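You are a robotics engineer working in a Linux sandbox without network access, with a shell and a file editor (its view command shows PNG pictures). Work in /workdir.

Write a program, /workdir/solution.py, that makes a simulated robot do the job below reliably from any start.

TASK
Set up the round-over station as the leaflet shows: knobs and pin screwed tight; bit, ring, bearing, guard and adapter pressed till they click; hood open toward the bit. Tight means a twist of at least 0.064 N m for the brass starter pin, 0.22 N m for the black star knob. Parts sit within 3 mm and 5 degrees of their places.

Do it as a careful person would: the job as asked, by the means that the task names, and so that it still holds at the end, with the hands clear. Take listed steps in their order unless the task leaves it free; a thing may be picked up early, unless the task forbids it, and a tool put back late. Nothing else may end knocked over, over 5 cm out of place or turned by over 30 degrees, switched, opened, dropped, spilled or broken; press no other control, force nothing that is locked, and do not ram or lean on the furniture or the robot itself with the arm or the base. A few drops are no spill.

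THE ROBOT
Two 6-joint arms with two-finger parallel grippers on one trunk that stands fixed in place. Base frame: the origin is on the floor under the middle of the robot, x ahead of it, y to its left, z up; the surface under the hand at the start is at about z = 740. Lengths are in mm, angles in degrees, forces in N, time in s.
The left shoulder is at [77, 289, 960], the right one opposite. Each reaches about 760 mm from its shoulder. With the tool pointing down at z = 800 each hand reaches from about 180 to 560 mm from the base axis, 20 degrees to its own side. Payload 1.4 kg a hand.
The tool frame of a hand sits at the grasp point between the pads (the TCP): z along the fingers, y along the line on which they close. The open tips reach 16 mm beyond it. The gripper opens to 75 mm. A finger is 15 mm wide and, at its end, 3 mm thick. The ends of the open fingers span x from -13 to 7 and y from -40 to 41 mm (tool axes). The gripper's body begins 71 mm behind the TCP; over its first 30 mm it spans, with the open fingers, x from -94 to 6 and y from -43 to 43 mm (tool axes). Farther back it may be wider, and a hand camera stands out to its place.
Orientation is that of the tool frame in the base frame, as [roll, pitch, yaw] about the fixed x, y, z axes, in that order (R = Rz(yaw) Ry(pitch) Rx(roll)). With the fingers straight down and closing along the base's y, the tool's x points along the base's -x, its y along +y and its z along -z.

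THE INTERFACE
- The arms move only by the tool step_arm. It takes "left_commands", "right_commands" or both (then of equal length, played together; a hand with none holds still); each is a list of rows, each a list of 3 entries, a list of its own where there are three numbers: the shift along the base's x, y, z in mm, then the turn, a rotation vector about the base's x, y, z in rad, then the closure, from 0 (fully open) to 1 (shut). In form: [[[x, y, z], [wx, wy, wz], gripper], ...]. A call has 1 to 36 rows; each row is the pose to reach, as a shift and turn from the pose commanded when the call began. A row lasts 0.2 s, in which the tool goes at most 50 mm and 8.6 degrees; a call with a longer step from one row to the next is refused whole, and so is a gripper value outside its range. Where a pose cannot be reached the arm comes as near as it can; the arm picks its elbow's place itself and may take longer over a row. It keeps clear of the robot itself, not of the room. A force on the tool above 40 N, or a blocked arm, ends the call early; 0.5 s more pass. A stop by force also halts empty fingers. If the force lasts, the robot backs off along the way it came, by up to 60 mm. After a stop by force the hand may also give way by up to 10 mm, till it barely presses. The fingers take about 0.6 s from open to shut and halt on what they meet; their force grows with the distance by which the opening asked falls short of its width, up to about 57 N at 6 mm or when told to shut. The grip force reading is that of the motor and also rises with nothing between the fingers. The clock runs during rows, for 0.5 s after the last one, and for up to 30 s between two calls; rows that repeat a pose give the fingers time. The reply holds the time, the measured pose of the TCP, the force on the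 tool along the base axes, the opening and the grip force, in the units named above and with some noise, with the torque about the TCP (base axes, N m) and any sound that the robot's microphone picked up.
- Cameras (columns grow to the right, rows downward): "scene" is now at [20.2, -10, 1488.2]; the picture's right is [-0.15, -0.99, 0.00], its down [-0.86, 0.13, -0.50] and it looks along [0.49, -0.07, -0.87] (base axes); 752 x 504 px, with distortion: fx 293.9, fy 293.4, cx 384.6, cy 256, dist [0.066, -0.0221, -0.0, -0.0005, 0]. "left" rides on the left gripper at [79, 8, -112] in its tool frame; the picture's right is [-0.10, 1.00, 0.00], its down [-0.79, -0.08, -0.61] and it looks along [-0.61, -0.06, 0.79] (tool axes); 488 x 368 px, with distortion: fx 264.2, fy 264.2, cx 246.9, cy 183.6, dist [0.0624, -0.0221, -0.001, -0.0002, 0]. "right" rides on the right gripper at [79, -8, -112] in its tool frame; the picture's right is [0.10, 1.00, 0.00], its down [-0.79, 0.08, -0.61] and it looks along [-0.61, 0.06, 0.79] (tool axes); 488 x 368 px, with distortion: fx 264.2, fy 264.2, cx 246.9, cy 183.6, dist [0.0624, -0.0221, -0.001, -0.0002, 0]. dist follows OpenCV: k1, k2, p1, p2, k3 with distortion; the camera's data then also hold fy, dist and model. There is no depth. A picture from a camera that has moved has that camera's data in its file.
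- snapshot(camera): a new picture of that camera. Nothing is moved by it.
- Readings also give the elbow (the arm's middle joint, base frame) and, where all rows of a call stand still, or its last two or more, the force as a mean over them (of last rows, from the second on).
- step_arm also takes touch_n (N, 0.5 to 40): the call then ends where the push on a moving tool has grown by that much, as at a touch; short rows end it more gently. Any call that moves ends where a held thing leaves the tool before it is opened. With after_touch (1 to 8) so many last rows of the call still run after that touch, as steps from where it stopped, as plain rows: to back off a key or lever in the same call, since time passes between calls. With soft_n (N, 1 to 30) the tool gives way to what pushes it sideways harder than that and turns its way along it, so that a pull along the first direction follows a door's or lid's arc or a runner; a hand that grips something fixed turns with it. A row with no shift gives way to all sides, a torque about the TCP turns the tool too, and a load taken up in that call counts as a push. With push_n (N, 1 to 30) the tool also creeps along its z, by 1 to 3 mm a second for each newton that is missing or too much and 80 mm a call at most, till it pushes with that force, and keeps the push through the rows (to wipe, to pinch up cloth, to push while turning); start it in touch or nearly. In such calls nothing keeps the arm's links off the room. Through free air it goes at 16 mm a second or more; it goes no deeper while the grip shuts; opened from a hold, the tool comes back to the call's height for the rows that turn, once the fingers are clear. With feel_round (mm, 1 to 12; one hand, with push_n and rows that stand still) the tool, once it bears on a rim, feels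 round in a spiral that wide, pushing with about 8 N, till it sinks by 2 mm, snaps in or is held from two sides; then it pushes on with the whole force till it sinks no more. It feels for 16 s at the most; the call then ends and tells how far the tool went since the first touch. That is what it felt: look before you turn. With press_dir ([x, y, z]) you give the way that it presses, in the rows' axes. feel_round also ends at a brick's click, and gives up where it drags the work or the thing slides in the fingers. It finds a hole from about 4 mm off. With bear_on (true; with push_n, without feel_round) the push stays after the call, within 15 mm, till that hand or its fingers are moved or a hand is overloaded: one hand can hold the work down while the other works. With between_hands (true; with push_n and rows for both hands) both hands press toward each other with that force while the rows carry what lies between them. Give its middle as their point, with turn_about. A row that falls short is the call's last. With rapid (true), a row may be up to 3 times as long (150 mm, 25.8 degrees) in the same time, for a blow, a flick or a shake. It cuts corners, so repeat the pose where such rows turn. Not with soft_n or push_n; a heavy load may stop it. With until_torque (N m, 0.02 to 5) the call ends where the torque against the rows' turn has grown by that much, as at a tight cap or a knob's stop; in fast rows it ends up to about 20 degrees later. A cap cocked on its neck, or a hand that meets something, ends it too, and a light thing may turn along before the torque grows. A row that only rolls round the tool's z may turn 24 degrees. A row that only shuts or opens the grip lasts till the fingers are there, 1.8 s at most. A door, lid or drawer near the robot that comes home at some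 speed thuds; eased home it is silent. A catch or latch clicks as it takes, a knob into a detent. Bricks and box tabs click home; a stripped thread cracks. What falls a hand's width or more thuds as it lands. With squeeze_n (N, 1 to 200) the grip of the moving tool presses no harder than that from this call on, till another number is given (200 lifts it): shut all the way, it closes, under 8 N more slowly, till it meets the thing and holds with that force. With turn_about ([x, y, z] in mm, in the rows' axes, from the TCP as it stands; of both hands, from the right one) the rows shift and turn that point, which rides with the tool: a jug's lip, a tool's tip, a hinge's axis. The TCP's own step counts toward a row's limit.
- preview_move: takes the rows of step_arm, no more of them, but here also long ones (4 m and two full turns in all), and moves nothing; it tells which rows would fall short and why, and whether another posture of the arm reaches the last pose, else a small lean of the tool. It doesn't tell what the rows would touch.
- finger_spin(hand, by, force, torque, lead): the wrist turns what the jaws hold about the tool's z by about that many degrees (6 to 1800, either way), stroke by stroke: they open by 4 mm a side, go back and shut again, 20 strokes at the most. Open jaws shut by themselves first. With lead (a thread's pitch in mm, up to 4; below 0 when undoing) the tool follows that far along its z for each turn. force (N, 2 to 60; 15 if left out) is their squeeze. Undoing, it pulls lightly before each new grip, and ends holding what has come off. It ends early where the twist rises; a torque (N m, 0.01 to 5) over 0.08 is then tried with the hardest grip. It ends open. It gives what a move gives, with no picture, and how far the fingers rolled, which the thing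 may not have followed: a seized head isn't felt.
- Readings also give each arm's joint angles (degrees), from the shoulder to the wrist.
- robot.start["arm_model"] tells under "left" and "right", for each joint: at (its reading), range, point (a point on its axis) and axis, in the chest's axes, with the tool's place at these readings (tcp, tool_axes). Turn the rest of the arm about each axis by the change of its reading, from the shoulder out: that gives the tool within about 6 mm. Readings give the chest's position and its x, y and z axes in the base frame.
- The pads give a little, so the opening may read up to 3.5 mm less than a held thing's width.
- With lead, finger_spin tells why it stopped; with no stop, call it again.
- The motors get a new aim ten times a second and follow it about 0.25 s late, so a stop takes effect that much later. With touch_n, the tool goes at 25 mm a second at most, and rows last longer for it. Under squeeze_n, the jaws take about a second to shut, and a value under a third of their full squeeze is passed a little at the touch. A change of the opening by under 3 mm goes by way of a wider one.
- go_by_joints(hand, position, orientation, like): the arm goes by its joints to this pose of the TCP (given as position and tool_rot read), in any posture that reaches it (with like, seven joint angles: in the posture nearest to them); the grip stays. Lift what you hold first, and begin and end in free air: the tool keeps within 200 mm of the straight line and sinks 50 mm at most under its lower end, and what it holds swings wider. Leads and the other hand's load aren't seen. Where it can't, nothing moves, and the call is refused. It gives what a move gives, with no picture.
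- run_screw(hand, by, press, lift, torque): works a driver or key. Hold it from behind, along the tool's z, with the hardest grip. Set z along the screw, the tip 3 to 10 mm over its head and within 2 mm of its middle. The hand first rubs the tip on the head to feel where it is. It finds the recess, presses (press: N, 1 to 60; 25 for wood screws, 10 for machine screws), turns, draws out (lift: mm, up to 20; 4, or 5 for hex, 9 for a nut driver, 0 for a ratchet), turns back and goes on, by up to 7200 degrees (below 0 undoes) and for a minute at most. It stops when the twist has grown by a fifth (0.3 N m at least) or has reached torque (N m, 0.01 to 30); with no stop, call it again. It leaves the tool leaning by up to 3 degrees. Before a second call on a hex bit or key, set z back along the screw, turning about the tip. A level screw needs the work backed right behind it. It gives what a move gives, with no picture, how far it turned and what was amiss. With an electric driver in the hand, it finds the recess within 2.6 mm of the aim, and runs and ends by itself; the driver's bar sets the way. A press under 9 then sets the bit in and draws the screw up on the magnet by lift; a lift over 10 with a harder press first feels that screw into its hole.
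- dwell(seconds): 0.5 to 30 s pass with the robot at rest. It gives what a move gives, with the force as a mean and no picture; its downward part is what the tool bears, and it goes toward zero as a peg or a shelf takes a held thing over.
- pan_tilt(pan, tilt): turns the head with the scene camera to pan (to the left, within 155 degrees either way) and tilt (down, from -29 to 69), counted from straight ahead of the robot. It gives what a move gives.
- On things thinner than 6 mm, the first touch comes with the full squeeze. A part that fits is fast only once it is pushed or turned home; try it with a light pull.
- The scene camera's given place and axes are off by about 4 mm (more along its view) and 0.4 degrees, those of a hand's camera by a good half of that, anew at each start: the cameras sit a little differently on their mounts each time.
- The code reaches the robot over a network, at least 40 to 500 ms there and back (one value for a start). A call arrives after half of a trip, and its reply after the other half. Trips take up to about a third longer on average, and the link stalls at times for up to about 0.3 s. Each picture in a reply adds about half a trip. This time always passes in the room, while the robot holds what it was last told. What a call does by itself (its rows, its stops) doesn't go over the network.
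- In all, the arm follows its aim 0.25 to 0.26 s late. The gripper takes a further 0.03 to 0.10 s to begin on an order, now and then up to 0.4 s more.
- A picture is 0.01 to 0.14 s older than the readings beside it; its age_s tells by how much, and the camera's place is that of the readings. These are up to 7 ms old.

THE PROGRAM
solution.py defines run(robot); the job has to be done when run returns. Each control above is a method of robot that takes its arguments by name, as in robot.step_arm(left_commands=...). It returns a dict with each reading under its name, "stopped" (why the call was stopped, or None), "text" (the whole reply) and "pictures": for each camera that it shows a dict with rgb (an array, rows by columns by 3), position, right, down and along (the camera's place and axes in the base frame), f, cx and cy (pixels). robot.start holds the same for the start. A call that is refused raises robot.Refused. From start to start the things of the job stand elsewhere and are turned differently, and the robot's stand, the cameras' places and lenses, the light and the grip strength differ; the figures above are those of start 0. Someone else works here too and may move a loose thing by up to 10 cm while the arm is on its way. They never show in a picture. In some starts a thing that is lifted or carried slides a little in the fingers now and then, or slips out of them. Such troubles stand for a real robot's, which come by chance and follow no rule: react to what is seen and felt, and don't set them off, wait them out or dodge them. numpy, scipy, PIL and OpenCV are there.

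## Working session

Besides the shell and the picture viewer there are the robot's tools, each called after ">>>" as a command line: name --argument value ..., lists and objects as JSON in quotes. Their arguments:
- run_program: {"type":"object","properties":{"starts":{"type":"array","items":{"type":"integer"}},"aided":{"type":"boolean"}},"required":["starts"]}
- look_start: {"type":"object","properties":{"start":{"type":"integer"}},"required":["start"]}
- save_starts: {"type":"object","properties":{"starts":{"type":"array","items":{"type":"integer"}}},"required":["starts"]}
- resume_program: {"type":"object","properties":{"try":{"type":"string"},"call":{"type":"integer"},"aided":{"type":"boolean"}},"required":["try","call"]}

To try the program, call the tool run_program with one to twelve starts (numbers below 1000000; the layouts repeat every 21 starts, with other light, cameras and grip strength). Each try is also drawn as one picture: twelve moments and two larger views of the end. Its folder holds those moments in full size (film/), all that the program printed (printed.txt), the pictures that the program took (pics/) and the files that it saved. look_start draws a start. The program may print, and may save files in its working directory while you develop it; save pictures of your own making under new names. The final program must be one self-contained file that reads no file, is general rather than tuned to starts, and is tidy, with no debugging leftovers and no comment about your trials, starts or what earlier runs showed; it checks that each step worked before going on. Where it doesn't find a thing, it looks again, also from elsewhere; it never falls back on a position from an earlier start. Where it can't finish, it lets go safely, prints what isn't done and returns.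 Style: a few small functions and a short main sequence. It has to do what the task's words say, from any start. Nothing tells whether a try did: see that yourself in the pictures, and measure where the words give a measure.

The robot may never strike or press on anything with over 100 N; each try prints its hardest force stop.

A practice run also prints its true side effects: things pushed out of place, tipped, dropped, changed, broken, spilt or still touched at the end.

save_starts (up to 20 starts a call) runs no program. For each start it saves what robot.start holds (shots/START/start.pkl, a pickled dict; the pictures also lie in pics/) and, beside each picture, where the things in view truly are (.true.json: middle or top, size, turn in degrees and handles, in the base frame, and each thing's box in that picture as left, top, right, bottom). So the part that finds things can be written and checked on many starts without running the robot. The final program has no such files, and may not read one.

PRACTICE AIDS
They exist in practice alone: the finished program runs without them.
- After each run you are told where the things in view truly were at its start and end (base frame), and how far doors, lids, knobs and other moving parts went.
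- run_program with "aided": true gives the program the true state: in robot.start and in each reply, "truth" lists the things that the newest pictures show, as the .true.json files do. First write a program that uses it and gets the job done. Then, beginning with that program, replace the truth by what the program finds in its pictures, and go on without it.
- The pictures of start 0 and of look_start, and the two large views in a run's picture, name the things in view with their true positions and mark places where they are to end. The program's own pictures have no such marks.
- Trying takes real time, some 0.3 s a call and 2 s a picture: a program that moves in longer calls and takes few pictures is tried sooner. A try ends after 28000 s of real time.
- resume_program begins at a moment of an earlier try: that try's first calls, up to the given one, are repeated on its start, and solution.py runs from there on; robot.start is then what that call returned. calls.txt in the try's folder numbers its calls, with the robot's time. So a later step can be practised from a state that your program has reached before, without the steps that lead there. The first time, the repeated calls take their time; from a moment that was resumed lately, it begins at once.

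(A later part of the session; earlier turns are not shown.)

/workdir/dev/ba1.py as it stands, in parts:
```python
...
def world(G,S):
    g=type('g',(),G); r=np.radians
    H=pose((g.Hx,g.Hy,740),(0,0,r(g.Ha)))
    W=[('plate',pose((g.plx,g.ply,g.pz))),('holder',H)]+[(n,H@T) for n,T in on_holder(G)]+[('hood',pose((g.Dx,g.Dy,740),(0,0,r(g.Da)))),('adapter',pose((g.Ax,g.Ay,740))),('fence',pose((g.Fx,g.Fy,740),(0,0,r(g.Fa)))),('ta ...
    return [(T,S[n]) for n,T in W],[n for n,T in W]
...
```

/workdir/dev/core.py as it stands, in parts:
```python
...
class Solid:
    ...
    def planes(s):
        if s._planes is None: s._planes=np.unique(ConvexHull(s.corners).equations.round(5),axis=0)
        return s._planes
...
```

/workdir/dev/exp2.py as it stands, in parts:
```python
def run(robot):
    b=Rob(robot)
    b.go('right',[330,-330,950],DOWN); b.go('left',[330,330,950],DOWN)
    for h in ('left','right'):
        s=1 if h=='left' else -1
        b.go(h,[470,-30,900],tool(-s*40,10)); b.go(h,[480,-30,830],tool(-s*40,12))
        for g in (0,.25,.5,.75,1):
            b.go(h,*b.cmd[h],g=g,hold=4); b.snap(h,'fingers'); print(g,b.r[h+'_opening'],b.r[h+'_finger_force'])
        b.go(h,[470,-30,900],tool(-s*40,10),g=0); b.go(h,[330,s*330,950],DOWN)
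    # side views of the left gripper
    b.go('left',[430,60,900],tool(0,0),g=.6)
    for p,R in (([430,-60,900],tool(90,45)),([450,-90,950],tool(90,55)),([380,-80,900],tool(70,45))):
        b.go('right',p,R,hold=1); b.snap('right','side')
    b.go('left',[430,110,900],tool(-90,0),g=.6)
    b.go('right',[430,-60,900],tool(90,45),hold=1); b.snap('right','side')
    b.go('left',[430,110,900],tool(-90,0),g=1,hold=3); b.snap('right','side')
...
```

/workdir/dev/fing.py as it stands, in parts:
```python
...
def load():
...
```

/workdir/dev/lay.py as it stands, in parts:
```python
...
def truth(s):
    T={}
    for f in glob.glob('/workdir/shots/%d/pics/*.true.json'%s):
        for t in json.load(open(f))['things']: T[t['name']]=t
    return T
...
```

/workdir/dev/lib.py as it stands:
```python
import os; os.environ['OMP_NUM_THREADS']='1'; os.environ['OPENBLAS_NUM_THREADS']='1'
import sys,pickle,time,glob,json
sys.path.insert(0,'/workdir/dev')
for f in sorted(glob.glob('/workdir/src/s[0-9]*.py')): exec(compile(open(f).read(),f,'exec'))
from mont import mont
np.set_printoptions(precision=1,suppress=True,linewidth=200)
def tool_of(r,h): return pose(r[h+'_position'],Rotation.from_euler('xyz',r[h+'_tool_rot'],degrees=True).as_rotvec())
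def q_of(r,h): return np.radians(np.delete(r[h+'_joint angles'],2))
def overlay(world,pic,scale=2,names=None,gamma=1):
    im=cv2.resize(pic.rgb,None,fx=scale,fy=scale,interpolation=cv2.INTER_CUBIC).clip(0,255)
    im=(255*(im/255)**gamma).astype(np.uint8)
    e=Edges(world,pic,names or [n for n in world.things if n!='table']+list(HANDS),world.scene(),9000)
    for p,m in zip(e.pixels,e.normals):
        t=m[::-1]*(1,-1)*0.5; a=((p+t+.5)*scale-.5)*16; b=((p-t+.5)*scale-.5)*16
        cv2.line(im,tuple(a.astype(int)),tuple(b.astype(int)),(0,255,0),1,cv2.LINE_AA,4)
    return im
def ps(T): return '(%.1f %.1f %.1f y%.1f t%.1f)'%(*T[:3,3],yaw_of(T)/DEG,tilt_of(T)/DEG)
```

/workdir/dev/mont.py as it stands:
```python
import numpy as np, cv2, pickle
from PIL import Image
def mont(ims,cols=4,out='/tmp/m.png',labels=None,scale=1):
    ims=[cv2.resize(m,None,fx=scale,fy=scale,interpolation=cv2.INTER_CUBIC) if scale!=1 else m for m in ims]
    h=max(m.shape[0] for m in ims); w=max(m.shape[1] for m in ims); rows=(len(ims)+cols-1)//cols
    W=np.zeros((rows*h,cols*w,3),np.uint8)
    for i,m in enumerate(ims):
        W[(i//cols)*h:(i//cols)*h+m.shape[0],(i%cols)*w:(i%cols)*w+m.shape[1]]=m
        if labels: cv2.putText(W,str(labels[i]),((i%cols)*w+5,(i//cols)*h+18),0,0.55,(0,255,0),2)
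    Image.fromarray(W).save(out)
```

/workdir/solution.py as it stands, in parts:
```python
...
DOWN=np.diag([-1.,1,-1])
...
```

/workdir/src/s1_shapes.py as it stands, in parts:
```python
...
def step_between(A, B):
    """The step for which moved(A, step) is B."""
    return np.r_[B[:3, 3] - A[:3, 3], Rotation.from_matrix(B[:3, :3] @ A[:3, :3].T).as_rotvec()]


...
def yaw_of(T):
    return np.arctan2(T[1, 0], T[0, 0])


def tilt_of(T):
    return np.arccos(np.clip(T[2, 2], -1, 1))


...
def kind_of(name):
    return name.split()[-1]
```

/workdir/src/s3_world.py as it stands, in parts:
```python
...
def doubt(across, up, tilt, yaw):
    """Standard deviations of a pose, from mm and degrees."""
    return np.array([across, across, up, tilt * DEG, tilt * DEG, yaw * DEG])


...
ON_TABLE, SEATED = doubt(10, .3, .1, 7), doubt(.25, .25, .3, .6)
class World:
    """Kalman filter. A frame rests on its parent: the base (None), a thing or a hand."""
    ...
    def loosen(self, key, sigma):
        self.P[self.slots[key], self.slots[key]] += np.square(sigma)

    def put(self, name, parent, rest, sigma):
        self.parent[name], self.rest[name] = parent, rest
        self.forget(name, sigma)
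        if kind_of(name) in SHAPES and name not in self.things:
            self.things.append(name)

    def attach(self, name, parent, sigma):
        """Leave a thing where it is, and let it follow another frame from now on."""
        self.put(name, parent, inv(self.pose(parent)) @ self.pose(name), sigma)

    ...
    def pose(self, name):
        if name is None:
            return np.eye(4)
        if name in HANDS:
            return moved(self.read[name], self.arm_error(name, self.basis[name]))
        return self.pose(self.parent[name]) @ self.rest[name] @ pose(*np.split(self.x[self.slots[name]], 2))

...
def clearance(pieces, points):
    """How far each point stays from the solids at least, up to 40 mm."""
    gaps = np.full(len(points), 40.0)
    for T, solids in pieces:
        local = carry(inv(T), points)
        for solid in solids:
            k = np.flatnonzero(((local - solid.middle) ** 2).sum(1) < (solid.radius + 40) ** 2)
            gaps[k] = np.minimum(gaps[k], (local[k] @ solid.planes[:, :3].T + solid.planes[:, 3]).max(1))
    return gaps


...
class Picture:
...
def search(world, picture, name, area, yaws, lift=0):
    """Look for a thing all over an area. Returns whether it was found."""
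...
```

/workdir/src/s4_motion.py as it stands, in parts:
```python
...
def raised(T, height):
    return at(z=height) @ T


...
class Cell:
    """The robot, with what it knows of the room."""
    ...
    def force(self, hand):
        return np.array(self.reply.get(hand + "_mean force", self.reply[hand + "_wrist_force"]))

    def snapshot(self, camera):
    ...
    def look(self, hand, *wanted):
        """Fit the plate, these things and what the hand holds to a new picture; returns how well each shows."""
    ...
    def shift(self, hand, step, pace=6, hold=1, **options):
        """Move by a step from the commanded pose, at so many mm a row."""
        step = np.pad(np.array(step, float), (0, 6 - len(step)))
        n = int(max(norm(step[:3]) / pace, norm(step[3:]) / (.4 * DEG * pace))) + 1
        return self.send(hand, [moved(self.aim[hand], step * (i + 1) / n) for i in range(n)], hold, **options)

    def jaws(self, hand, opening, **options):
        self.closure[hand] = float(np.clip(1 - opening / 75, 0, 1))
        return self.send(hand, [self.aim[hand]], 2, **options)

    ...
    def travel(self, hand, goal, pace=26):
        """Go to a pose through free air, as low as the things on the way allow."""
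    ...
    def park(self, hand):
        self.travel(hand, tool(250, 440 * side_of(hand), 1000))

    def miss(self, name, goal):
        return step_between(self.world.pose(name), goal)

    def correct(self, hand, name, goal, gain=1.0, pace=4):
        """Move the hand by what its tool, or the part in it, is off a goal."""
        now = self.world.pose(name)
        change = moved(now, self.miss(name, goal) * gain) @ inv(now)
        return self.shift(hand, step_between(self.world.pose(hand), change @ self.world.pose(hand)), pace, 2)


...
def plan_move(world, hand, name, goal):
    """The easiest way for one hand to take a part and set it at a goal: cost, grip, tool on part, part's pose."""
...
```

```bash
cd /workdir/src; python3 - <<'EOF'
s=open('s3_world.py').read()
s=s.replace('''            gaps[k] = np.minimum(gaps[k], (local[k] @ solid.planes[:, :3].T + solid.planes[:, 3]).max(1))
''','''            if len(k):
                outside = (local[k] @ solid.planes[:, :3].T + solid.planes[:, 3]).max(1)
                for x, y, r in solid.bores:
                    outside = np.maximum(outside, r - norm(local[k, :2] - (x, y), axis=1))
                gaps[k] = np.minimum(gaps[k], outside)
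''')
open('s3_world.py','w').write(s)
EOF
cat > /workdir/dev/debug.py <<'EOF'


# ======== development harness
import pickle, time, zlib, base64, traceback
np.set_printoptions(precision=1, suppress=True, linewidth=200)
LOG = []; NCALL = [0]
def ps(T): return '(%.1f %.1f %.1f y%.1f t%.1f)' % (*T[:3, 3], yaw_of(T) / DEG, tilt_of(T) / DEG)
def ms(m): return '[%.1f %.1f %.1f|%.1f %.1f %.1f]' % (*m[:3], *m[3:] / DEG)
def fs(f): return '[%.0f %.0f %.0f]' % tuple(f)
def say(*a): print('#%d' % NCALL[0], *a, flush=True)
class Recorder:
    def __init__(s, robot): s.robot = robot; s.start = robot.start; s.Refused = robot.Refused; s.truth = {}
    def __getattr__(s, name):
        def call(**kw):
            r = getattr(s.robot, name)(**kw); NCALL[0] += 1
            LOG.append(dict(n=NCALL[0], call=name, kw=kw, reply=r))
            for t in (r.get('truth') or []): s.truth[t['name'] + str(t['centre'][1] > 0 if 0 else '')] = t
            if name not in ('snapshot', 'preview_move'):
                odd = [l for l in r['text'].split('\n') if l.split(':')[0] not in r and 'joints allow' not in l]
                if odd: say('   ', name, ' / '.join(odd)[:330])
            return r
        return call
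_look = Cell.look
def _logged_look(self, hand, *wanted):
    t = time.process_time(); shares = _look(self, hand, *wanted); w = self.world
    LOG[-1].update(world=dict(x=w.x.copy(), slots=dict(w.slots), rest=dict(w.rest), parent=dict(w.parent), read=dict(w.read), basis=dict(w.basis), opening=dict(w.opening), things=list(w.things)), shares=shares, cpu=time.process_time() - t)
    return shares
Cell.look = _logged_look
STATES = {}
def checkpoint(cell, tag):
    STATES[NCALL[0]] = (tag, zlib.compress(pickle.dumps((vars(cell.world), {k: v for k, v in vars(cell).items() if k not in ('robot', 'world', 'picture', 'reply')})))); say('== checkpoint', tag)
def restore(robot):
    cell = Cell.__new__(Cell); cell.robot = robot; cell.world = World(); a, b = pickle.loads(zlib.decompress(base64.b64decode(RESUME[1])))
    vars(cell.world).update(a); vars(cell).update(b); cell.take(robot.robot.dwell(seconds=.5)); NCALL[0] = RESUME[0] + 1
    return cell
def truth_of(cell, word):
    return [(t['centre'], t['yaw'], t['tilt']) for t in (LOG[-1]['reply'].get('truth') or []) if word in t['name']]
_run = run
def run(robot):
    try: _run(Recorder(robot))
    except Exception: traceback.print_exc(); print(traceback.format_exc()[-900:])
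    finally: pickle.dump(LOG, open('log.pkl', 'wb')); pickle.dump(STATES, open('states.pkl', 'wb'))
EOF
cat > /workdir/dev/build.py <<'EOF'
import sys,glob,pickle,base64
# build.py [exp.py|-] [run_dir call]
src=''.join(open(f).read() for f in sorted(glob.glob('/workdir/src/s[0-9]*.py')))
if len(sys.argv)>1 and sys.argv[1]!='final':
    if sys.argv[1]!='-': src+='\n'+open(sys.argv[1]).read()
    src+=open('/workdir/dev/debug.py').read()
    if len(sys.argv)>2:
        S=pickle.load(open('/workdir/runs/%s/states.pkl'%sys.argv[2],'rb')); n=int(sys.argv[3]); src+='RESUME=(%d,%r,%r)\n'%(n,base64.b64encode(S[n][1]),S[n][0])
    else: src+='RESUME=None\n'
compile(src,'s','exec'); open('/workdir/solution.py','w').write(src.rstrip()+'\n')
EOF
cat > /workdir/dev/ov.py <<'EOF'
# ov.py run n1,n2,.. [cols scale crop] : overlays
from lib import *
L=pickle.load(open('/workdir/runs/%s/log.pkl'%sys.argv[1],'rb')); N={l['n']:l for l in L}
if len(sys.argv)<3:
    for l in L:
        if 'shares' in l: print(l['n'],l['kw']['camera'][0],'%.1fs'%l['cpu'],' '.join('%s:%.2f'%(''.join(x[:3] for x in k.split()),v) for k,v in l['shares'].items() if v is not None))
    sys.exit()
ns=eval('[%s]'%sys.argv[2]); cols=int(sys.argv[3]) if len(sys.argv)>3 else 3; sc=float(sys.argv[4]) if len(sys.argv)>4 else 1.3; crop=eval(sys.argv[5]) if len(sys.argv)>5 else None
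ims=[]
for n in ns:
    l=N[abs(n)]; cam=l['kw']['camera']; pic=Picture(l['reply']['pictures'][cam],cam)
    if 'world' in l and n>0: w=World(); vars(w).update(l['world']); im=overlay(w,pic,sc,gamma=.8)
    else: im=cv2.resize((255*(pic.rgb/255)**.8).astype(np.uint8),None,fx=sc,fy=sc,interpolation=cv2.INTER_CUBIC)
    if crop: im=im[int(crop[0]*sc):int(crop[1]*sc),int(crop[2]*sc):int(crop[3]*sc)]
    ims.append(im[::-1,::-1].copy() if cam!='scene' else im)
mont(ims,cols,labels=ns)
EOF
cat > /workdir/dev/e5.py <<'EOF'
def degrees(a, b, gap): return np.arange(a, b + .1, gap) * DEG
WHERE = {"plate": ((330, 600, -250, 150), degrees(-20, 20, 5), 39.8), "leaflet": ((560, 850, -400, 200), degrees(-21, 21, 3), 0),
         "holder": ((300, 650, 0, 460), degrees(-45, 45, 5), 0), "fence": ((280, 700, -580, -150), degrees(50, 130, 4), 0),
         "adapter": ((220, 720, -520, 100), [0], 0), "hood": ((200, 680, -520, 100), degrees(-45, 45, 15), 0)}
def survey(cell):
    for hand in HANDS: cell.park(hand)
    cell.take(cell.robot.pan_tilt(pan=0, tilt=60))
    picture = cell.snapshot("scene")
    for name, where in WHERE.items():
        cell.world.put(name, None, at(), ON_TABLE)
        if name == "holder":
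            for part, T in ON_HOLDER.items(): cell.world.put(part, name, T, SEATED)
        search(cell.world, picture, name, *where)
def steer(cell, hand, name, goal, within=.7, tries=4, tag=''):
    for i in range(tries):
        m = cell.miss(name, goal())
        if norm(m * [1, 1, .6, 30, 30, 30]) < within: break
        cell.correct(hand, name, goal(), pace=4 if norm(m[:3]) < 12 else 8)
        say('  steer', tag, ms(m), '>', ms(cell.miss(name, goal())), fs(cell.force(hand)))
def seen(shares, *names): return ' '.join('%s %s' % (n, 'None' if shares.get(n) is None else '%.2f' % shares[n]) for n in names)
def take(cell, hand, name, goal):
    w = cell.world
    cost, grip, hold, end = plan_move(w, hand, name, w.pose('plate') @ goal); end = inv(w.pose('plate')) @ end
    say(name, 'plan', hand, '%.1f' % cost, ps(w.pose(name) @ hold @ DOWN), ps(w.pose('plate') @ end @ hold @ DOWN))
    cell.closure[hand] = 1 - min(75, grip.width + 16) / 75
    cell.travel(hand, raised(w.pose(name) @ hold, 45)); s = cell.look(hand, name); say(seen(s, name, 'holder', 'plate'), ps(w.pose(name)), truth_of(cell, kind_of(name)))
    steer(cell, hand, hand, lambda: raised(w.pose(name) @ hold, 14), 2, 2); s = cell.look(hand, name); say(seen(s, name, 'holder'))
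    steer(cell, hand, hand, lambda: w.pose(name) @ hold, 1)
    cell.jaws(hand, 0); say('shut', w.opening[hand], cell.reply[hand + '_finger_force'], fs(cell.force(hand)))
    w.loosen(name, doubt(.7, .3, 1.5, 5)); s = cell.look(hand, name); say(seen(s, name, 'holder'), ms(cell.miss(hand, w.pose(name) @ hold)))
    before = inv(w.pose(hand)) @ w.pose(name)
    w.attach(name, hand, doubt(.6, .6, 1.5, 2))
    cell.shift(hand, (0, 0, 35), 5, 2); s = cell.look(hand, 'holder'); say('lifted', w.opening[hand], seen(s, name, 'holder'), ms(step_between(w.pose(hand) @ before, w.pose(name))), ps(w.pose(name)), truth_of(cell, kind_of(name)))
    return end
def approach(cell, hand, name, end, entry):
    w = cell.world; G = lambda h: lambda: w.pose('plate') @ raised(end, entry + h)
    cell.travel(hand, G(25)() @ inv(w.pose(name)) @ w.pose(hand), 20)
    for h in (25, 10, 4):
        if h < 25: steer(cell, hand, name, G(h), 1, 2)
        s = cell.look(hand); say(h, seen(s, name, 'plate'), ms(cell.miss(name, G(h)())), ps(inv(w.pose('plate')) @ w.pose(name)), truth_of(cell, kind_of(name)))
    steer(cell, hand, name, G(1.5), .5, 4)
def lower(cell, hand, name, end, n, most=25, d=2):
    w = cell.world
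    for i in range(n):
        cell.shift(hand, (0, 0, -d), 1.1, 2); say('  down', ms(step_between(w.pose('plate') @ end, w.pose(name))), fs(cell.force(hand)))
        if cell.force(hand)[2] > most: break
def let_go(cell, hand, name, end):
    w = cell.world
    for i in range(4):
        if cell.force(hand)[2] < 3: break
        cell.shift(hand, (0, 0, cell.force(hand)[2] / 2.5), 2, 2)
    s = cell.look(hand); say('before release', seen(s, name, 'plate'), ps(inv(w.pose('plate')) @ w.pose(name)), fs(cell.force(hand)))
    w.attach(name, 'plate', doubt(1, 2, 2, 4))
    cell.jaws(hand, w.opening[hand] + 9); cell.shift(hand, (0, 0, 30), 6, 2)
    s = cell.look(hand); say('released', seen(s, name, 'plate'), ps(inv(w.pose('plate')) @ w.pose(name)), truth_of(cell, kind_of(name)))
def run(robot):
    cell = Cell(robot); survey(cell); checkpoint(cell, 'survey'); w = cell.world
    end = take(cell, 'left', 'bit', at(0, 0, -22)); approach(cell, 'left', 'bit', end, 10.6); checkpoint(cell, 'over')
    lower(cell, 'left', 'bit', end, 18); let_go(cell, 'left', 'bit', end); checkpoint(cell, 'bit')
    end = take(cell, 'left', 'ring', at(0, 0, -1.5)); approach(cell, 'left', 'ring', end, 1.5); checkpoint(cell, 'over')
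    lower(cell, 'left', 'ring', end, 6, 10); let_go(cell, 'left', 'ring', end); checkpoint(cell, 'ring')
EOF
cd ../dev; python3 build.py e5.py
```

```text
(no output)
```

>>> run_program --starts '[19]' --aided true

```text
start 19: the program ran to its end; ended at 176 s after 84 calls; force stops 0; side effects: none; picture: runs/008_start19/film.png
truly, at the start (base frame, mm): aluminium fence middle [497.0, -361.0, 769.0], turned -7.0 degrees; grey dust hood middle [314.0, -195.0, 767.0], turned -54.0 degrees; yellow featherboard middle [526.0, 247.0, 786.0], turned -92.0 degrees; yellow featherboard middle [522.0, 166.0, 786.0], turned -92.0 degrees; yellow round-over bit middle [336.0, 262.0, 769.0], turned -92.0 degrees; red insert ring middle [454.0, 249.0, 769.0], turned -92.0 degrees; guide bearing middle [332.0, 166.0, 767.0], turned -92.0 degrees; brass starter pin middle [334.0, 214.0, 769.0], turned -92.0 degrees; orange bit guard middle [452.0, 169.0, 777.0], turned -92.0 degrees; blue hose adapter middle [473.0, -251.0, 762.0], turned -107.0 degrees; black star knob middle [390.0, 252.0, 786.0], turned -92.0 degrees; black star knob middle [387.0, 172.0, 786.0], turned -92.0 degrees; red slat middle [513.0, 440.0, 760.0], turned 0.0 degrees; brown slat middle [513.0, 407.0, 760.0], turned 0.0 degrees; cream slat middle [513.0, 473.0, 760.0], turned 0.0 degrees; brown slat middle [513.0, 506.0, 760.0], turned 0.0 degrees
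truly, at the end (base frame, mm): aluminium fence middle [497.0, -361.0, 769.0], turned -7.0 degrees; grey dust hood middle [314.0, -195.0, 767.0], turned -54.0 degrees; yellow featherboard middle [526.0, 247.0, 786.0], turned -92.0 degrees; yellow round-over bit middle [440.0, -30.0, 771.0], turned -88.0 degrees; red insert ring middle [440.0, -31.0, 778.0], turned -126.0 degrees; guide bearing middle [333.0, 167.0, 767.0], turned -92.0 degrees; blue hose adapter middle [473.0, -251.0, 762.0], turned -107.0 degrees; drilled bit holder middle [430.0, 210.0, 763.0], turned -92.0 degrees; leaflet middle [706.0, -65.0, 873.0], turned -90.0 degrees; brown slat middle [513.0, 407.0, 760.0], turned 0.0 degrees
84 (0.7 -0.7 -33.2 y-0.1 t0.6) [([440.0, -30.0, 771.0], -88.0, 0), ([452.0, 170.0, 777.0], -92.0, 0), ([430.0, 210.0, 763.0], -92.0, 0)]
#52 == checkpoint bit
#52 ring plan left 3.9 (451.7 247.3 785.0 y-2.8 t10.0) (435.5 -30.3 797.4 y-36.5 t10.0)
#54 ring 0.72 holder 0.90 plate 0.95 (454.0 248.6 765.9 y-2.8 t0.0) [([454.0, 249.0, 769.0], -92.0, 0), ([333.0, 167.0, 767.0], -92.0, 0)]
#55   steer  [0.2 0.3 -29.6|0.4 0.0 0.5] > [2.1 1.1 -3.5|0.3 -0.0 0.4] [0 0 1]
#56   steer  [2.1 1.1 -3.5|0.3 -0.0 0.4] > [0.6 1.0 -0.1|0.1 -0.1 -0.0] [-1 -0 0]
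#57 ring 0.71 holder 0.91
#58   steer  [0.3 0.5 -14.6|0.1 -0.0 -0.1] > [0.1 0.2 0.2|0.1 0.1 -0.1] [0 0 1]
#59 shut 55.0 54.4 [-2 0 2]
#60 ring 0.75 holder 0.92 [-0.1 -0.1 0.6|0.4 0.6 -0.4]
#62 lifted 55.0 ring 0.84 holder 0.93 [0.1 0.0 0.1|-0.1 0.3 0.0] (453.8 248.5 796.1 y-2.7 t1.2) [([454.0, 249.0, 799.0], -92.0, 0), ([333.0, 167.0, 767.0], -92.0, 0)]
#64 25 ring 0.87 plate 0.85 [-0.9 -1.9 -3.7|0.2 0.0 -0.2] (0.9 1.9 28.7 y-35.8 t0.2) [([440.0, -28.0, 812.0], -126.0, 1), ([333.0, 167.0, 767.0], -92.0, 0)]
#65   steer  [-0.9 -1.9 -18.7|0.2 0.0 -0.2] > [-0.2 0.4 0.0|0.2 0.1 0.0] [0 0 1]
#66 10 ring 0.81 plate 0.89 [-0.5 -0.2 0.4|0.2 0.0 0.0] (0.5 0.3 9.6 y-36.0 t0.2) [([440.0, -29.0, 793.0], -126.0, 1), ([333.0, 167.0, 767.0], -92.0, 0)]
#67   steer  [-0.5 -0.3 -5.6|0.2 0.0 0.0] > [0.7 0.8 1.4|-0.2 -0.2 0.2] [-1 1 0]
#68   steer  [0.7 0.8 1.4|-0.2 -0.2 0.2] > [1.3 -0.7 2.3|-0.2 -0.3 0.1] [1 -1 0]
#69 4 ring 0.86 plate 0.73 [2.0 -1.2 2.7|-0.4 -0.4 0.1] (-2.0 1.2 1.3 y-36.1 t0.5) [([437.0, -29.0, 783.0], -126.0, 0), ([333.0, 167.0, 767.0], -92.0, 0)]
#70   steer  [2.0 -1.2 0.2|-0.4 -0.4 0.1] > [1.4 -0.6 0.0|-0.2 -0.2 0.1] [2 -2 2]
#71   steer  [1.4 -0.6 0.0|-0.2 -0.2 0.1] > [-1.3 1.4 -1.1|0.2 0.2 -0.0] [-1 1 -0]
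#72   steer  [-1.3 1.4 -1.1|0.2 0.2 -0.0] > [-0.7 0.7 1.1|0.1 0.3 -0.0] [2 -2 0]
#73   steer  [-0.7 0.7 1.1|0.1 0.3 -0.0] > [-2.4 1.3 -0.1|0.3 0.4 -0.0] [-1 1 -1]
#73 == checkpoint over
#74   down [1.9 -1.7 2.8|-0.3 -0.4 -0.1] [-0 0 0]
#75   down [0.4 -0.5 1.1|-0.0 -0.2 -0.1] [-0 0 0]
#76   down [1.1 -0.2 0.3|-0.1 -0.3 0.0] [1 -0 2]
#77   down [0.7 -0.8 -0.1|-0.1 -0.3 -0.1] [-0 1 5]
#78   down [1.0 -0.3 -0.4|-0.1 -0.1 0.0] [-0 1 6]
#79   down [-0.1 -1.0 -1.3|-0.4 -0.0 -0.0] [-0 1 10]
#81 before release ring 0.79 plate 0.87 (0.2 -1.1 -2.0 y-36.1 t0.4) [-3 2 3]
#84 released ring 0.47 plate 0.32 (0.2 -1.1 -2.0 y-36.1 t0.4) [([440.0, -31.0, 778.0], -126.0, 0), ([333.0, 167.0, 767.0], -92.0, 0)]
#84 == checkpoint ring
```

```bash
cd /workdir; cat runs/008_start19/printed.txt; cat runs/008_start19/calls.txt | head -120
```

```text
#4 == checkpoint survey
#4 bit plan left 3.5 (331.4 261.2 783.7 y-42.6 t20.0) (432.7 -31.5 797.5 y-40.3 t20.0)
#6 bit 0.78 holder 0.66 plate 1.00 (336.5 258.2 744.0 y-2.7 t0.1) [([336.0, 262.0, 769.0], -92.0, 0), ([452.0, 169.0, 777.0], -92.0, 0), ([430.0, 210.0, 763.0], -92.0, 0)]
#7   steer  [1.7 1.3 -33.0|-1.9 2.0 1.3] > [-1.8 1.1 -1.6|-0.2 0.3 0.5] [-0 -0 1]
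#8   steer  [-1.8 1.1 -1.6|-0.2 0.3 0.5] > [-0.2 -0.1 0.0|-0.1 0.1 0.2] [-0 -0 1]
#9 bit 0.88 holder 0.64
#10   steer  [1.1 0.5 -13.3|-0.1 -0.1 0.5] > [-0.1 1.0 -0.0|-0.0 -0.1 0.3] [-0 -0 1]
#11   steer  [-0.1 1.0 -0.0|-0.0 -0.1 0.3] > [0.8 -0.4 0.8|-0.0 -0.0 0.1] [0 -0 0]
#12   steer  [0.8 -0.4 0.8|-0.0 -0.0 0.1] > [0.5 -0.7 0.7|0.1 0.1 0.0] [-0 -0 -0]
#13 shut 30.7 54.9 [-1 -0 -0]
#14 bit 0.77 holder 0.79 [1.2 -0.9 0.7|0.5 0.9 0.1]
#16 lifted 30.7 bit 0.83 holder 0.71 [0.1 -0.1 0.2|0.0 0.0 -0.1] (337.8 259.1 777.5 y-2.5 t1.1) [([337.0, 262.0, 803.0], -92.0, 1), ([452.0, 170.0, 777.0], -92.0, 0), ([430.0, 210.0, 763.0], -92.0, 0)]
#18 25 bit 0.83 plate 0.86 [-3.2 -6.9 6.8|-1.2 -0.4 0.5] (3.2 7.0 6.8 y-0.5 t1.2) [([442.0, -23.0, 812.0], -90.0, 0), ([452.0, 170.0, 777.0], -92.0, 0), ([430.0, 210.0, 763.0], -92.0, 0)]
#19   steer  [-3.2 -6.9 -8.2|-1.2 -0.4 0.5] > [0.1 0.5 -1.7|-0.2 -0.1 -0.1] [0 -0 0]
#20   steer  [0.1 0.5 -1.7|-0.2 -0.1 -0.1] > [-0.6 -0.6 1.3|-0.1 0.1 -0.3] [0 -1 -0]
#21 10 bit 0.84 plate 0.82 [-0.2 -1.2 2.2|-0.1 0.1 -0.1] (0.2 1.2 -3.6 y0.1 t0.1) [([439.0, -28.0, 801.0], -89.0, 1), ([452.0, 170.0, 777.0], -92.0, 0), ([430.0, 210.0, 763.0], -92.0, 0)]
#22   steer  [-0.2 -1.2 -3.8|-0.1 0.1 -0.1] > [-0.2 0.4 -2.0|0.0 0.3 -0.1] [-0 0 -0]
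#23   steer  [-0.2 0.4 -2.0|0.0 0.3 -0.1] > [-0.8 -0.6 0.2|0.1 0.1 -0.1] [-0 -0 -0]
#24 4 bit 0.83 plate 0.81 [-0.3 -1.0 0.5|0.0 0.1 -0.0] (0.3 1.0 -7.9 y0.0 t0.1) [([439.0, -29.0, 797.0], -89.0, 1), ([452.0, 170.0, 777.0], -92.0, 0), ([430.0, 210.0, 763.0], -92.0, 0)]
#25   steer  [-0.3 -1.0 -2.0|0.0 0.1 -0.0] > [-0.4 0.5 -0.3|-0.0 0.1 0.1] [-2 1 -0]
#26   steer  [-0.4 0.5 -0.3|-0.0 0.1 0.1] > [-0.6 0.6 -0.3|0.0 0.2 0.1] [-2 1 -1]
#27   steer  [-0.6 0.6 -0.3|0.0 0.2 0.1] > [-0.1 -0.4 0.2|-0.1 0.0 -0.0] [0 -0 -0]
#27 == checkpoint over
#28   down [-0.1 0.7 10.4|0.1 -0.0 0.0] [-0 -0 0]
#29   down [0.8 -1.5 7.7|-0.1 -0.1 0.1] [-0 1 0]
#30   down [0.3 -1.3 5.6|-0.1 -0.0 0.1] [-1 1 -0]
#31   down [0.4 -1.4 3.6|-0.0 0.0 0.1] [-2 1 -0]
#32   down [-0.3 -1.7 2.7|-0.1 0.1 0.0] [-0 -0 0]
#33   down [0.3 -1.1 0.5|-0.1 0.1 0.1] [0 -0 0]
#34   down [0.4 -1.1 -0.9|-0.1 0.1 0.1] [-0 -0 0]
#35   down [0.3 -1.2 -3.2|-0.1 0.1 0.1] [-0 0 -0]
#36   down [0.3 -1.5 -5.9|-0.1 0.1 0.1] [-1 1 -0]
#37   down [0.8 -0.9 -7.6|-0.0 0.2 0.2] [-0 0 0]
#38   down [0.5 -1.1 -10.2|-0.0 0.2 0.2] [-1 1 -0]
#39   down [0.8 -1.0 -11.4|-0.1 0.1 0.2] [-0 0 1]
#40   down [0.4 -1.5 -12.1|-0.0 0.1 0.1] [-0 0 7]
#41   down [0.2 -1.6 -12.4|-0.0 0.1 0.0] [-1 1 9]
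#42   down [0.3 -1.4 -12.8|-0.0 -0.1 0.0] [-2 1 12]
#43   down [0.3 -1.0 -13.5|0.0 0.0 0.0] [-3 2 13]
#44   down [0.5 -0.7 -13.6|-0.0 -0.1 0.1] [-2 1 18]
#45   down [0.7 -0.6 -14.2|-0.0 -0.1 0.1] [-3 2 21]
#49 before release bit 0.73 plate 0.88 (0.8 -0.9 -34.0 y0.0 t0.1) [-1 1 3]
#52 released bit 0.91 plate 0.84 (0.7 -0.7 -33.2 y-0.1 t0.6) [([440.0, -30.0, 771.0], -88.0, 0), ([452.0, 170.0, 777.0], -92.0, 0), ([430.0, 210.0, 763.0], -92.0, 0)]
#52 == checkpoint bit
#52 ring plan left 3.9 (451.7 247.3 785.0 y-2.8 t10.0) (435.5 -30.3 797.4 y-36.5 t10.0)
#54 ring 0.72 holder 0.90 plate 0.95 (454.0 248.6 765.9 y-2.8 t0.0) [([454.0, 249.0, 769.0], -92.0, 0), ([333.0, 167.0, 767.0], -92.0, 0)]
#55   steer  [0.2 0.3 -29.6|0.4 0.0 0.5] > [2.1 1.1 -3.5|0.3 -0.0 0.4] [0 0 1]
#56   steer  [2.1 1.1 -3.5|0.3 -0.0 0.4] > [0.6 1.0 -0.1|0.1 -0.1 -0.0] [-1 -0 0]
#57 ring 0.71 holder 0.91
#58   steer  [0.3 0.5 -14.6|0.1 -0.0 -0.1] > [0.1 0.2 0.2|0.1 0.1 -0.1] [0 0 1]
#59 shut 55.0 54.4 [-2 0 2]
#60 ring 0.75 holder 0.92 [-0.1 -0.1 0.6|0.4 0.6 -0.4]
#62 lifted 55.0 ring 0.84 holder 0.93 [0.1 0.0 0.1|-0.1 0.3 0.0] (453.8 248.5 796.1 y-2.7 t1.2) [([454.0, 249.0, 799.0], -92.0, 0), ([333.0, 167.0, 767.0], -92.0, 0)]
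#64 25 ring 0.87 plate 0.85 [-0.9 -1.9 -3.7|0.2 0.0 -0.2] (0.9 1.9 28.7 y-35.8 t0.2) [([440.0, -28.0, 812.0], -126.0, 1), ([333.0, 167.0, 767.0], -92.0, 0)]
#65   steer  [-0.9 -1.9 -18.7|0.2 0.0 -0.2] > [-0.2 0.4 0.0|0.2 0.1 0.0] [0 0 1]
#66 10 ring 0.81 plate 0.89 [-0.5 -0.2 0.4|0.2 0.0 0.0] (0.5 0.3 9.6 y-36.0 t0.2) [([440.0, -29.0, 793.0], -126.0, 1), ([333.0, 167.0, 767.0], -92.0, 0)]
#67   steer  [-0.5 -0.3 -5.6|0.2 0.0 0.0] > [0.7 0.8 1.4|-0.2 -0.2 0.2] [-1 1 0]
#68   steer  [0.7 0.8 1.4|-0.2 -0.2 0.2] > [1.3 -0.7 2.3|-0.2 -0.3 0.1] [1 -1 0]
#69 4 ring 0.86 plate 0.73 [2.0 -1.2 2.7|-0.4 -0.4 0.1] (-2.0 1.2 1.3 y-36.1 t0.5) [([437.0, -29.0, 783.0], -126.0, 0), ([333.0, 167.0, 767.0], -92.0, 0)]
#70   steer  [2.0 -1.2 0.2|-0.4 -0.4 0.1] > [1.4 -0.6 0.0|-0.2 -0.2 0.1] [2 -2 2]
#71   steer  [1.4 -0.6 0.0|-0.2 -0.2 0.1] > [-1.3 1.4 -1.1|0.2 0.2 -0.0] [-1 1 -0]
#72   steer  [-1.3 1.4 -1.1|0.2 0.2 -0.0] > [-0.7 0.7 1.1|0.1 0.3 -0.0] [2 -2 0]
#73   steer  [-0.7 0.7 1.1|0.1 0.3 -0.0] > [-2.4 1.3 -0.1|0.3 0.4 -0.0] [-1 1 -1]
#73 == checkpoint over
#74   down [1.9 -1.7 2.8|-0.3 -0.4 -0.1] [-0 0 0]
#75   down [0.4 -0.5 1.1|-0.0 -0.2 -0.1] [-0 0 0]
#76   down [1.1 -0.2 0.3|-0.1 -0.3 0.0] [1 -0 2]
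#77   down [0.7 -0.8 -0.1|-0.1 -0.3 -0.1] [-0 1 5]
#78   down [1.0 -0.3 -0.4|-0.1 -0.1 0.0] [-0 1 6]
#79   down [-0.1 -1.0 -1.3|-0.4 -0.0 -0.0] [-0 1 10]
#81 before release ring 0.79 plate 0.87 (0.2 -1.1 -2.0 y-36.1 t0.4) [-3 2 3]
#84 released ring 0.47 plate 0.32 (0.2 -1.1 -2.0 y-36.1 t0.4) [([440.0, -31.0, 778.0], -126.0, 0), ([333.0, 167.0, 767.0], -92.0, 0)]
#84 == checkpoint ring
1 2.2 s step_arm
2 6.9 s step_arm
3 8.5 s pan_tilt
4 8.9 s snapshot
5 28.8 s step_arm
6 29.3 s snapshot
7 32.5 s step_arm
8 34.1 s step_arm
9 34.6 s snapshot
10 37.0 s step_arm
11 38.5 s step_arm
12 40.1 s step_arm
13 41.9 s step_arm
14 42.3 s snapshot
15 45.9 s step_arm
16 46.4 s snapshot
17 55.5 s step_arm
18 56.0 s snapshot
19 58.8 s step_arm
20 60.3 s step_arm
21 60.8 s snapshot
22 62.8 s step_arm
23 64.3 s step_arm
24 64.8 s snapshot
25 66.8 s step_arm
26 68.3 s step_arm
27 69.9 s step_arm
28 71.7 s step_arm
29 73.5 s step_arm
30 75.2 s step_arm
31 77.0 s step_arm
32 78.8 s step_arm
33 80.6 s step_arm
34 82.3 s step_arm
35 84.1 s step_arm
36 85.9 s step_arm
37 87.6 s step_arm
38 89.4 s step_arm
39 91.2 s step_arm
40 92.9 s step_arm
41 94.7 s step_arm
42 96.5 s step_arm
43 98.2 s step_arm
44 100.0 s step_arm
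45 101.8 s step_arm
46 104.1 s step_arm
47 105.9 s step_arm
48 107.5 s step_arm
49 107.9 s snapshot
50 110.1 s step_arm
51 112.7 s step_arm
52 113.2 s snapshot
53 121.6 s step_arm
54 122.0 s snapshot
55 124.8 s step_arm
56 126.6 s step_arm
57 127.0 s snapshot
58 129.3 s step_arm
59 131.1 s step_arm
60 131.6 s snapshot
61 135.1 s step_arm
62 135.5 s snapshot
63 143.2 s step_arm
64 143.6 s snapshot
65 146.1 s step_arm
66 146.6 s snapshot
67 148.8 s step_arm
68 150.5 s step_arm
69 150.9 s snapshot
70 153.0 s step_arm
71 154.6 s step_arm
72 156.2 s step_arm
73 157.7 s step_arm
74 159.5 s step_arm
75 161.3 s step_arm
76 163.0 s step_arm
77 164.8 s step_arm
78 166.6 s step_arm
79 168.4 s step_arm
80 170.1 s step_arm
81 170.6 s snapshot
82 172.8 s step_arm
83 175.4 s step_arm
84 175.8 s snapshot
```

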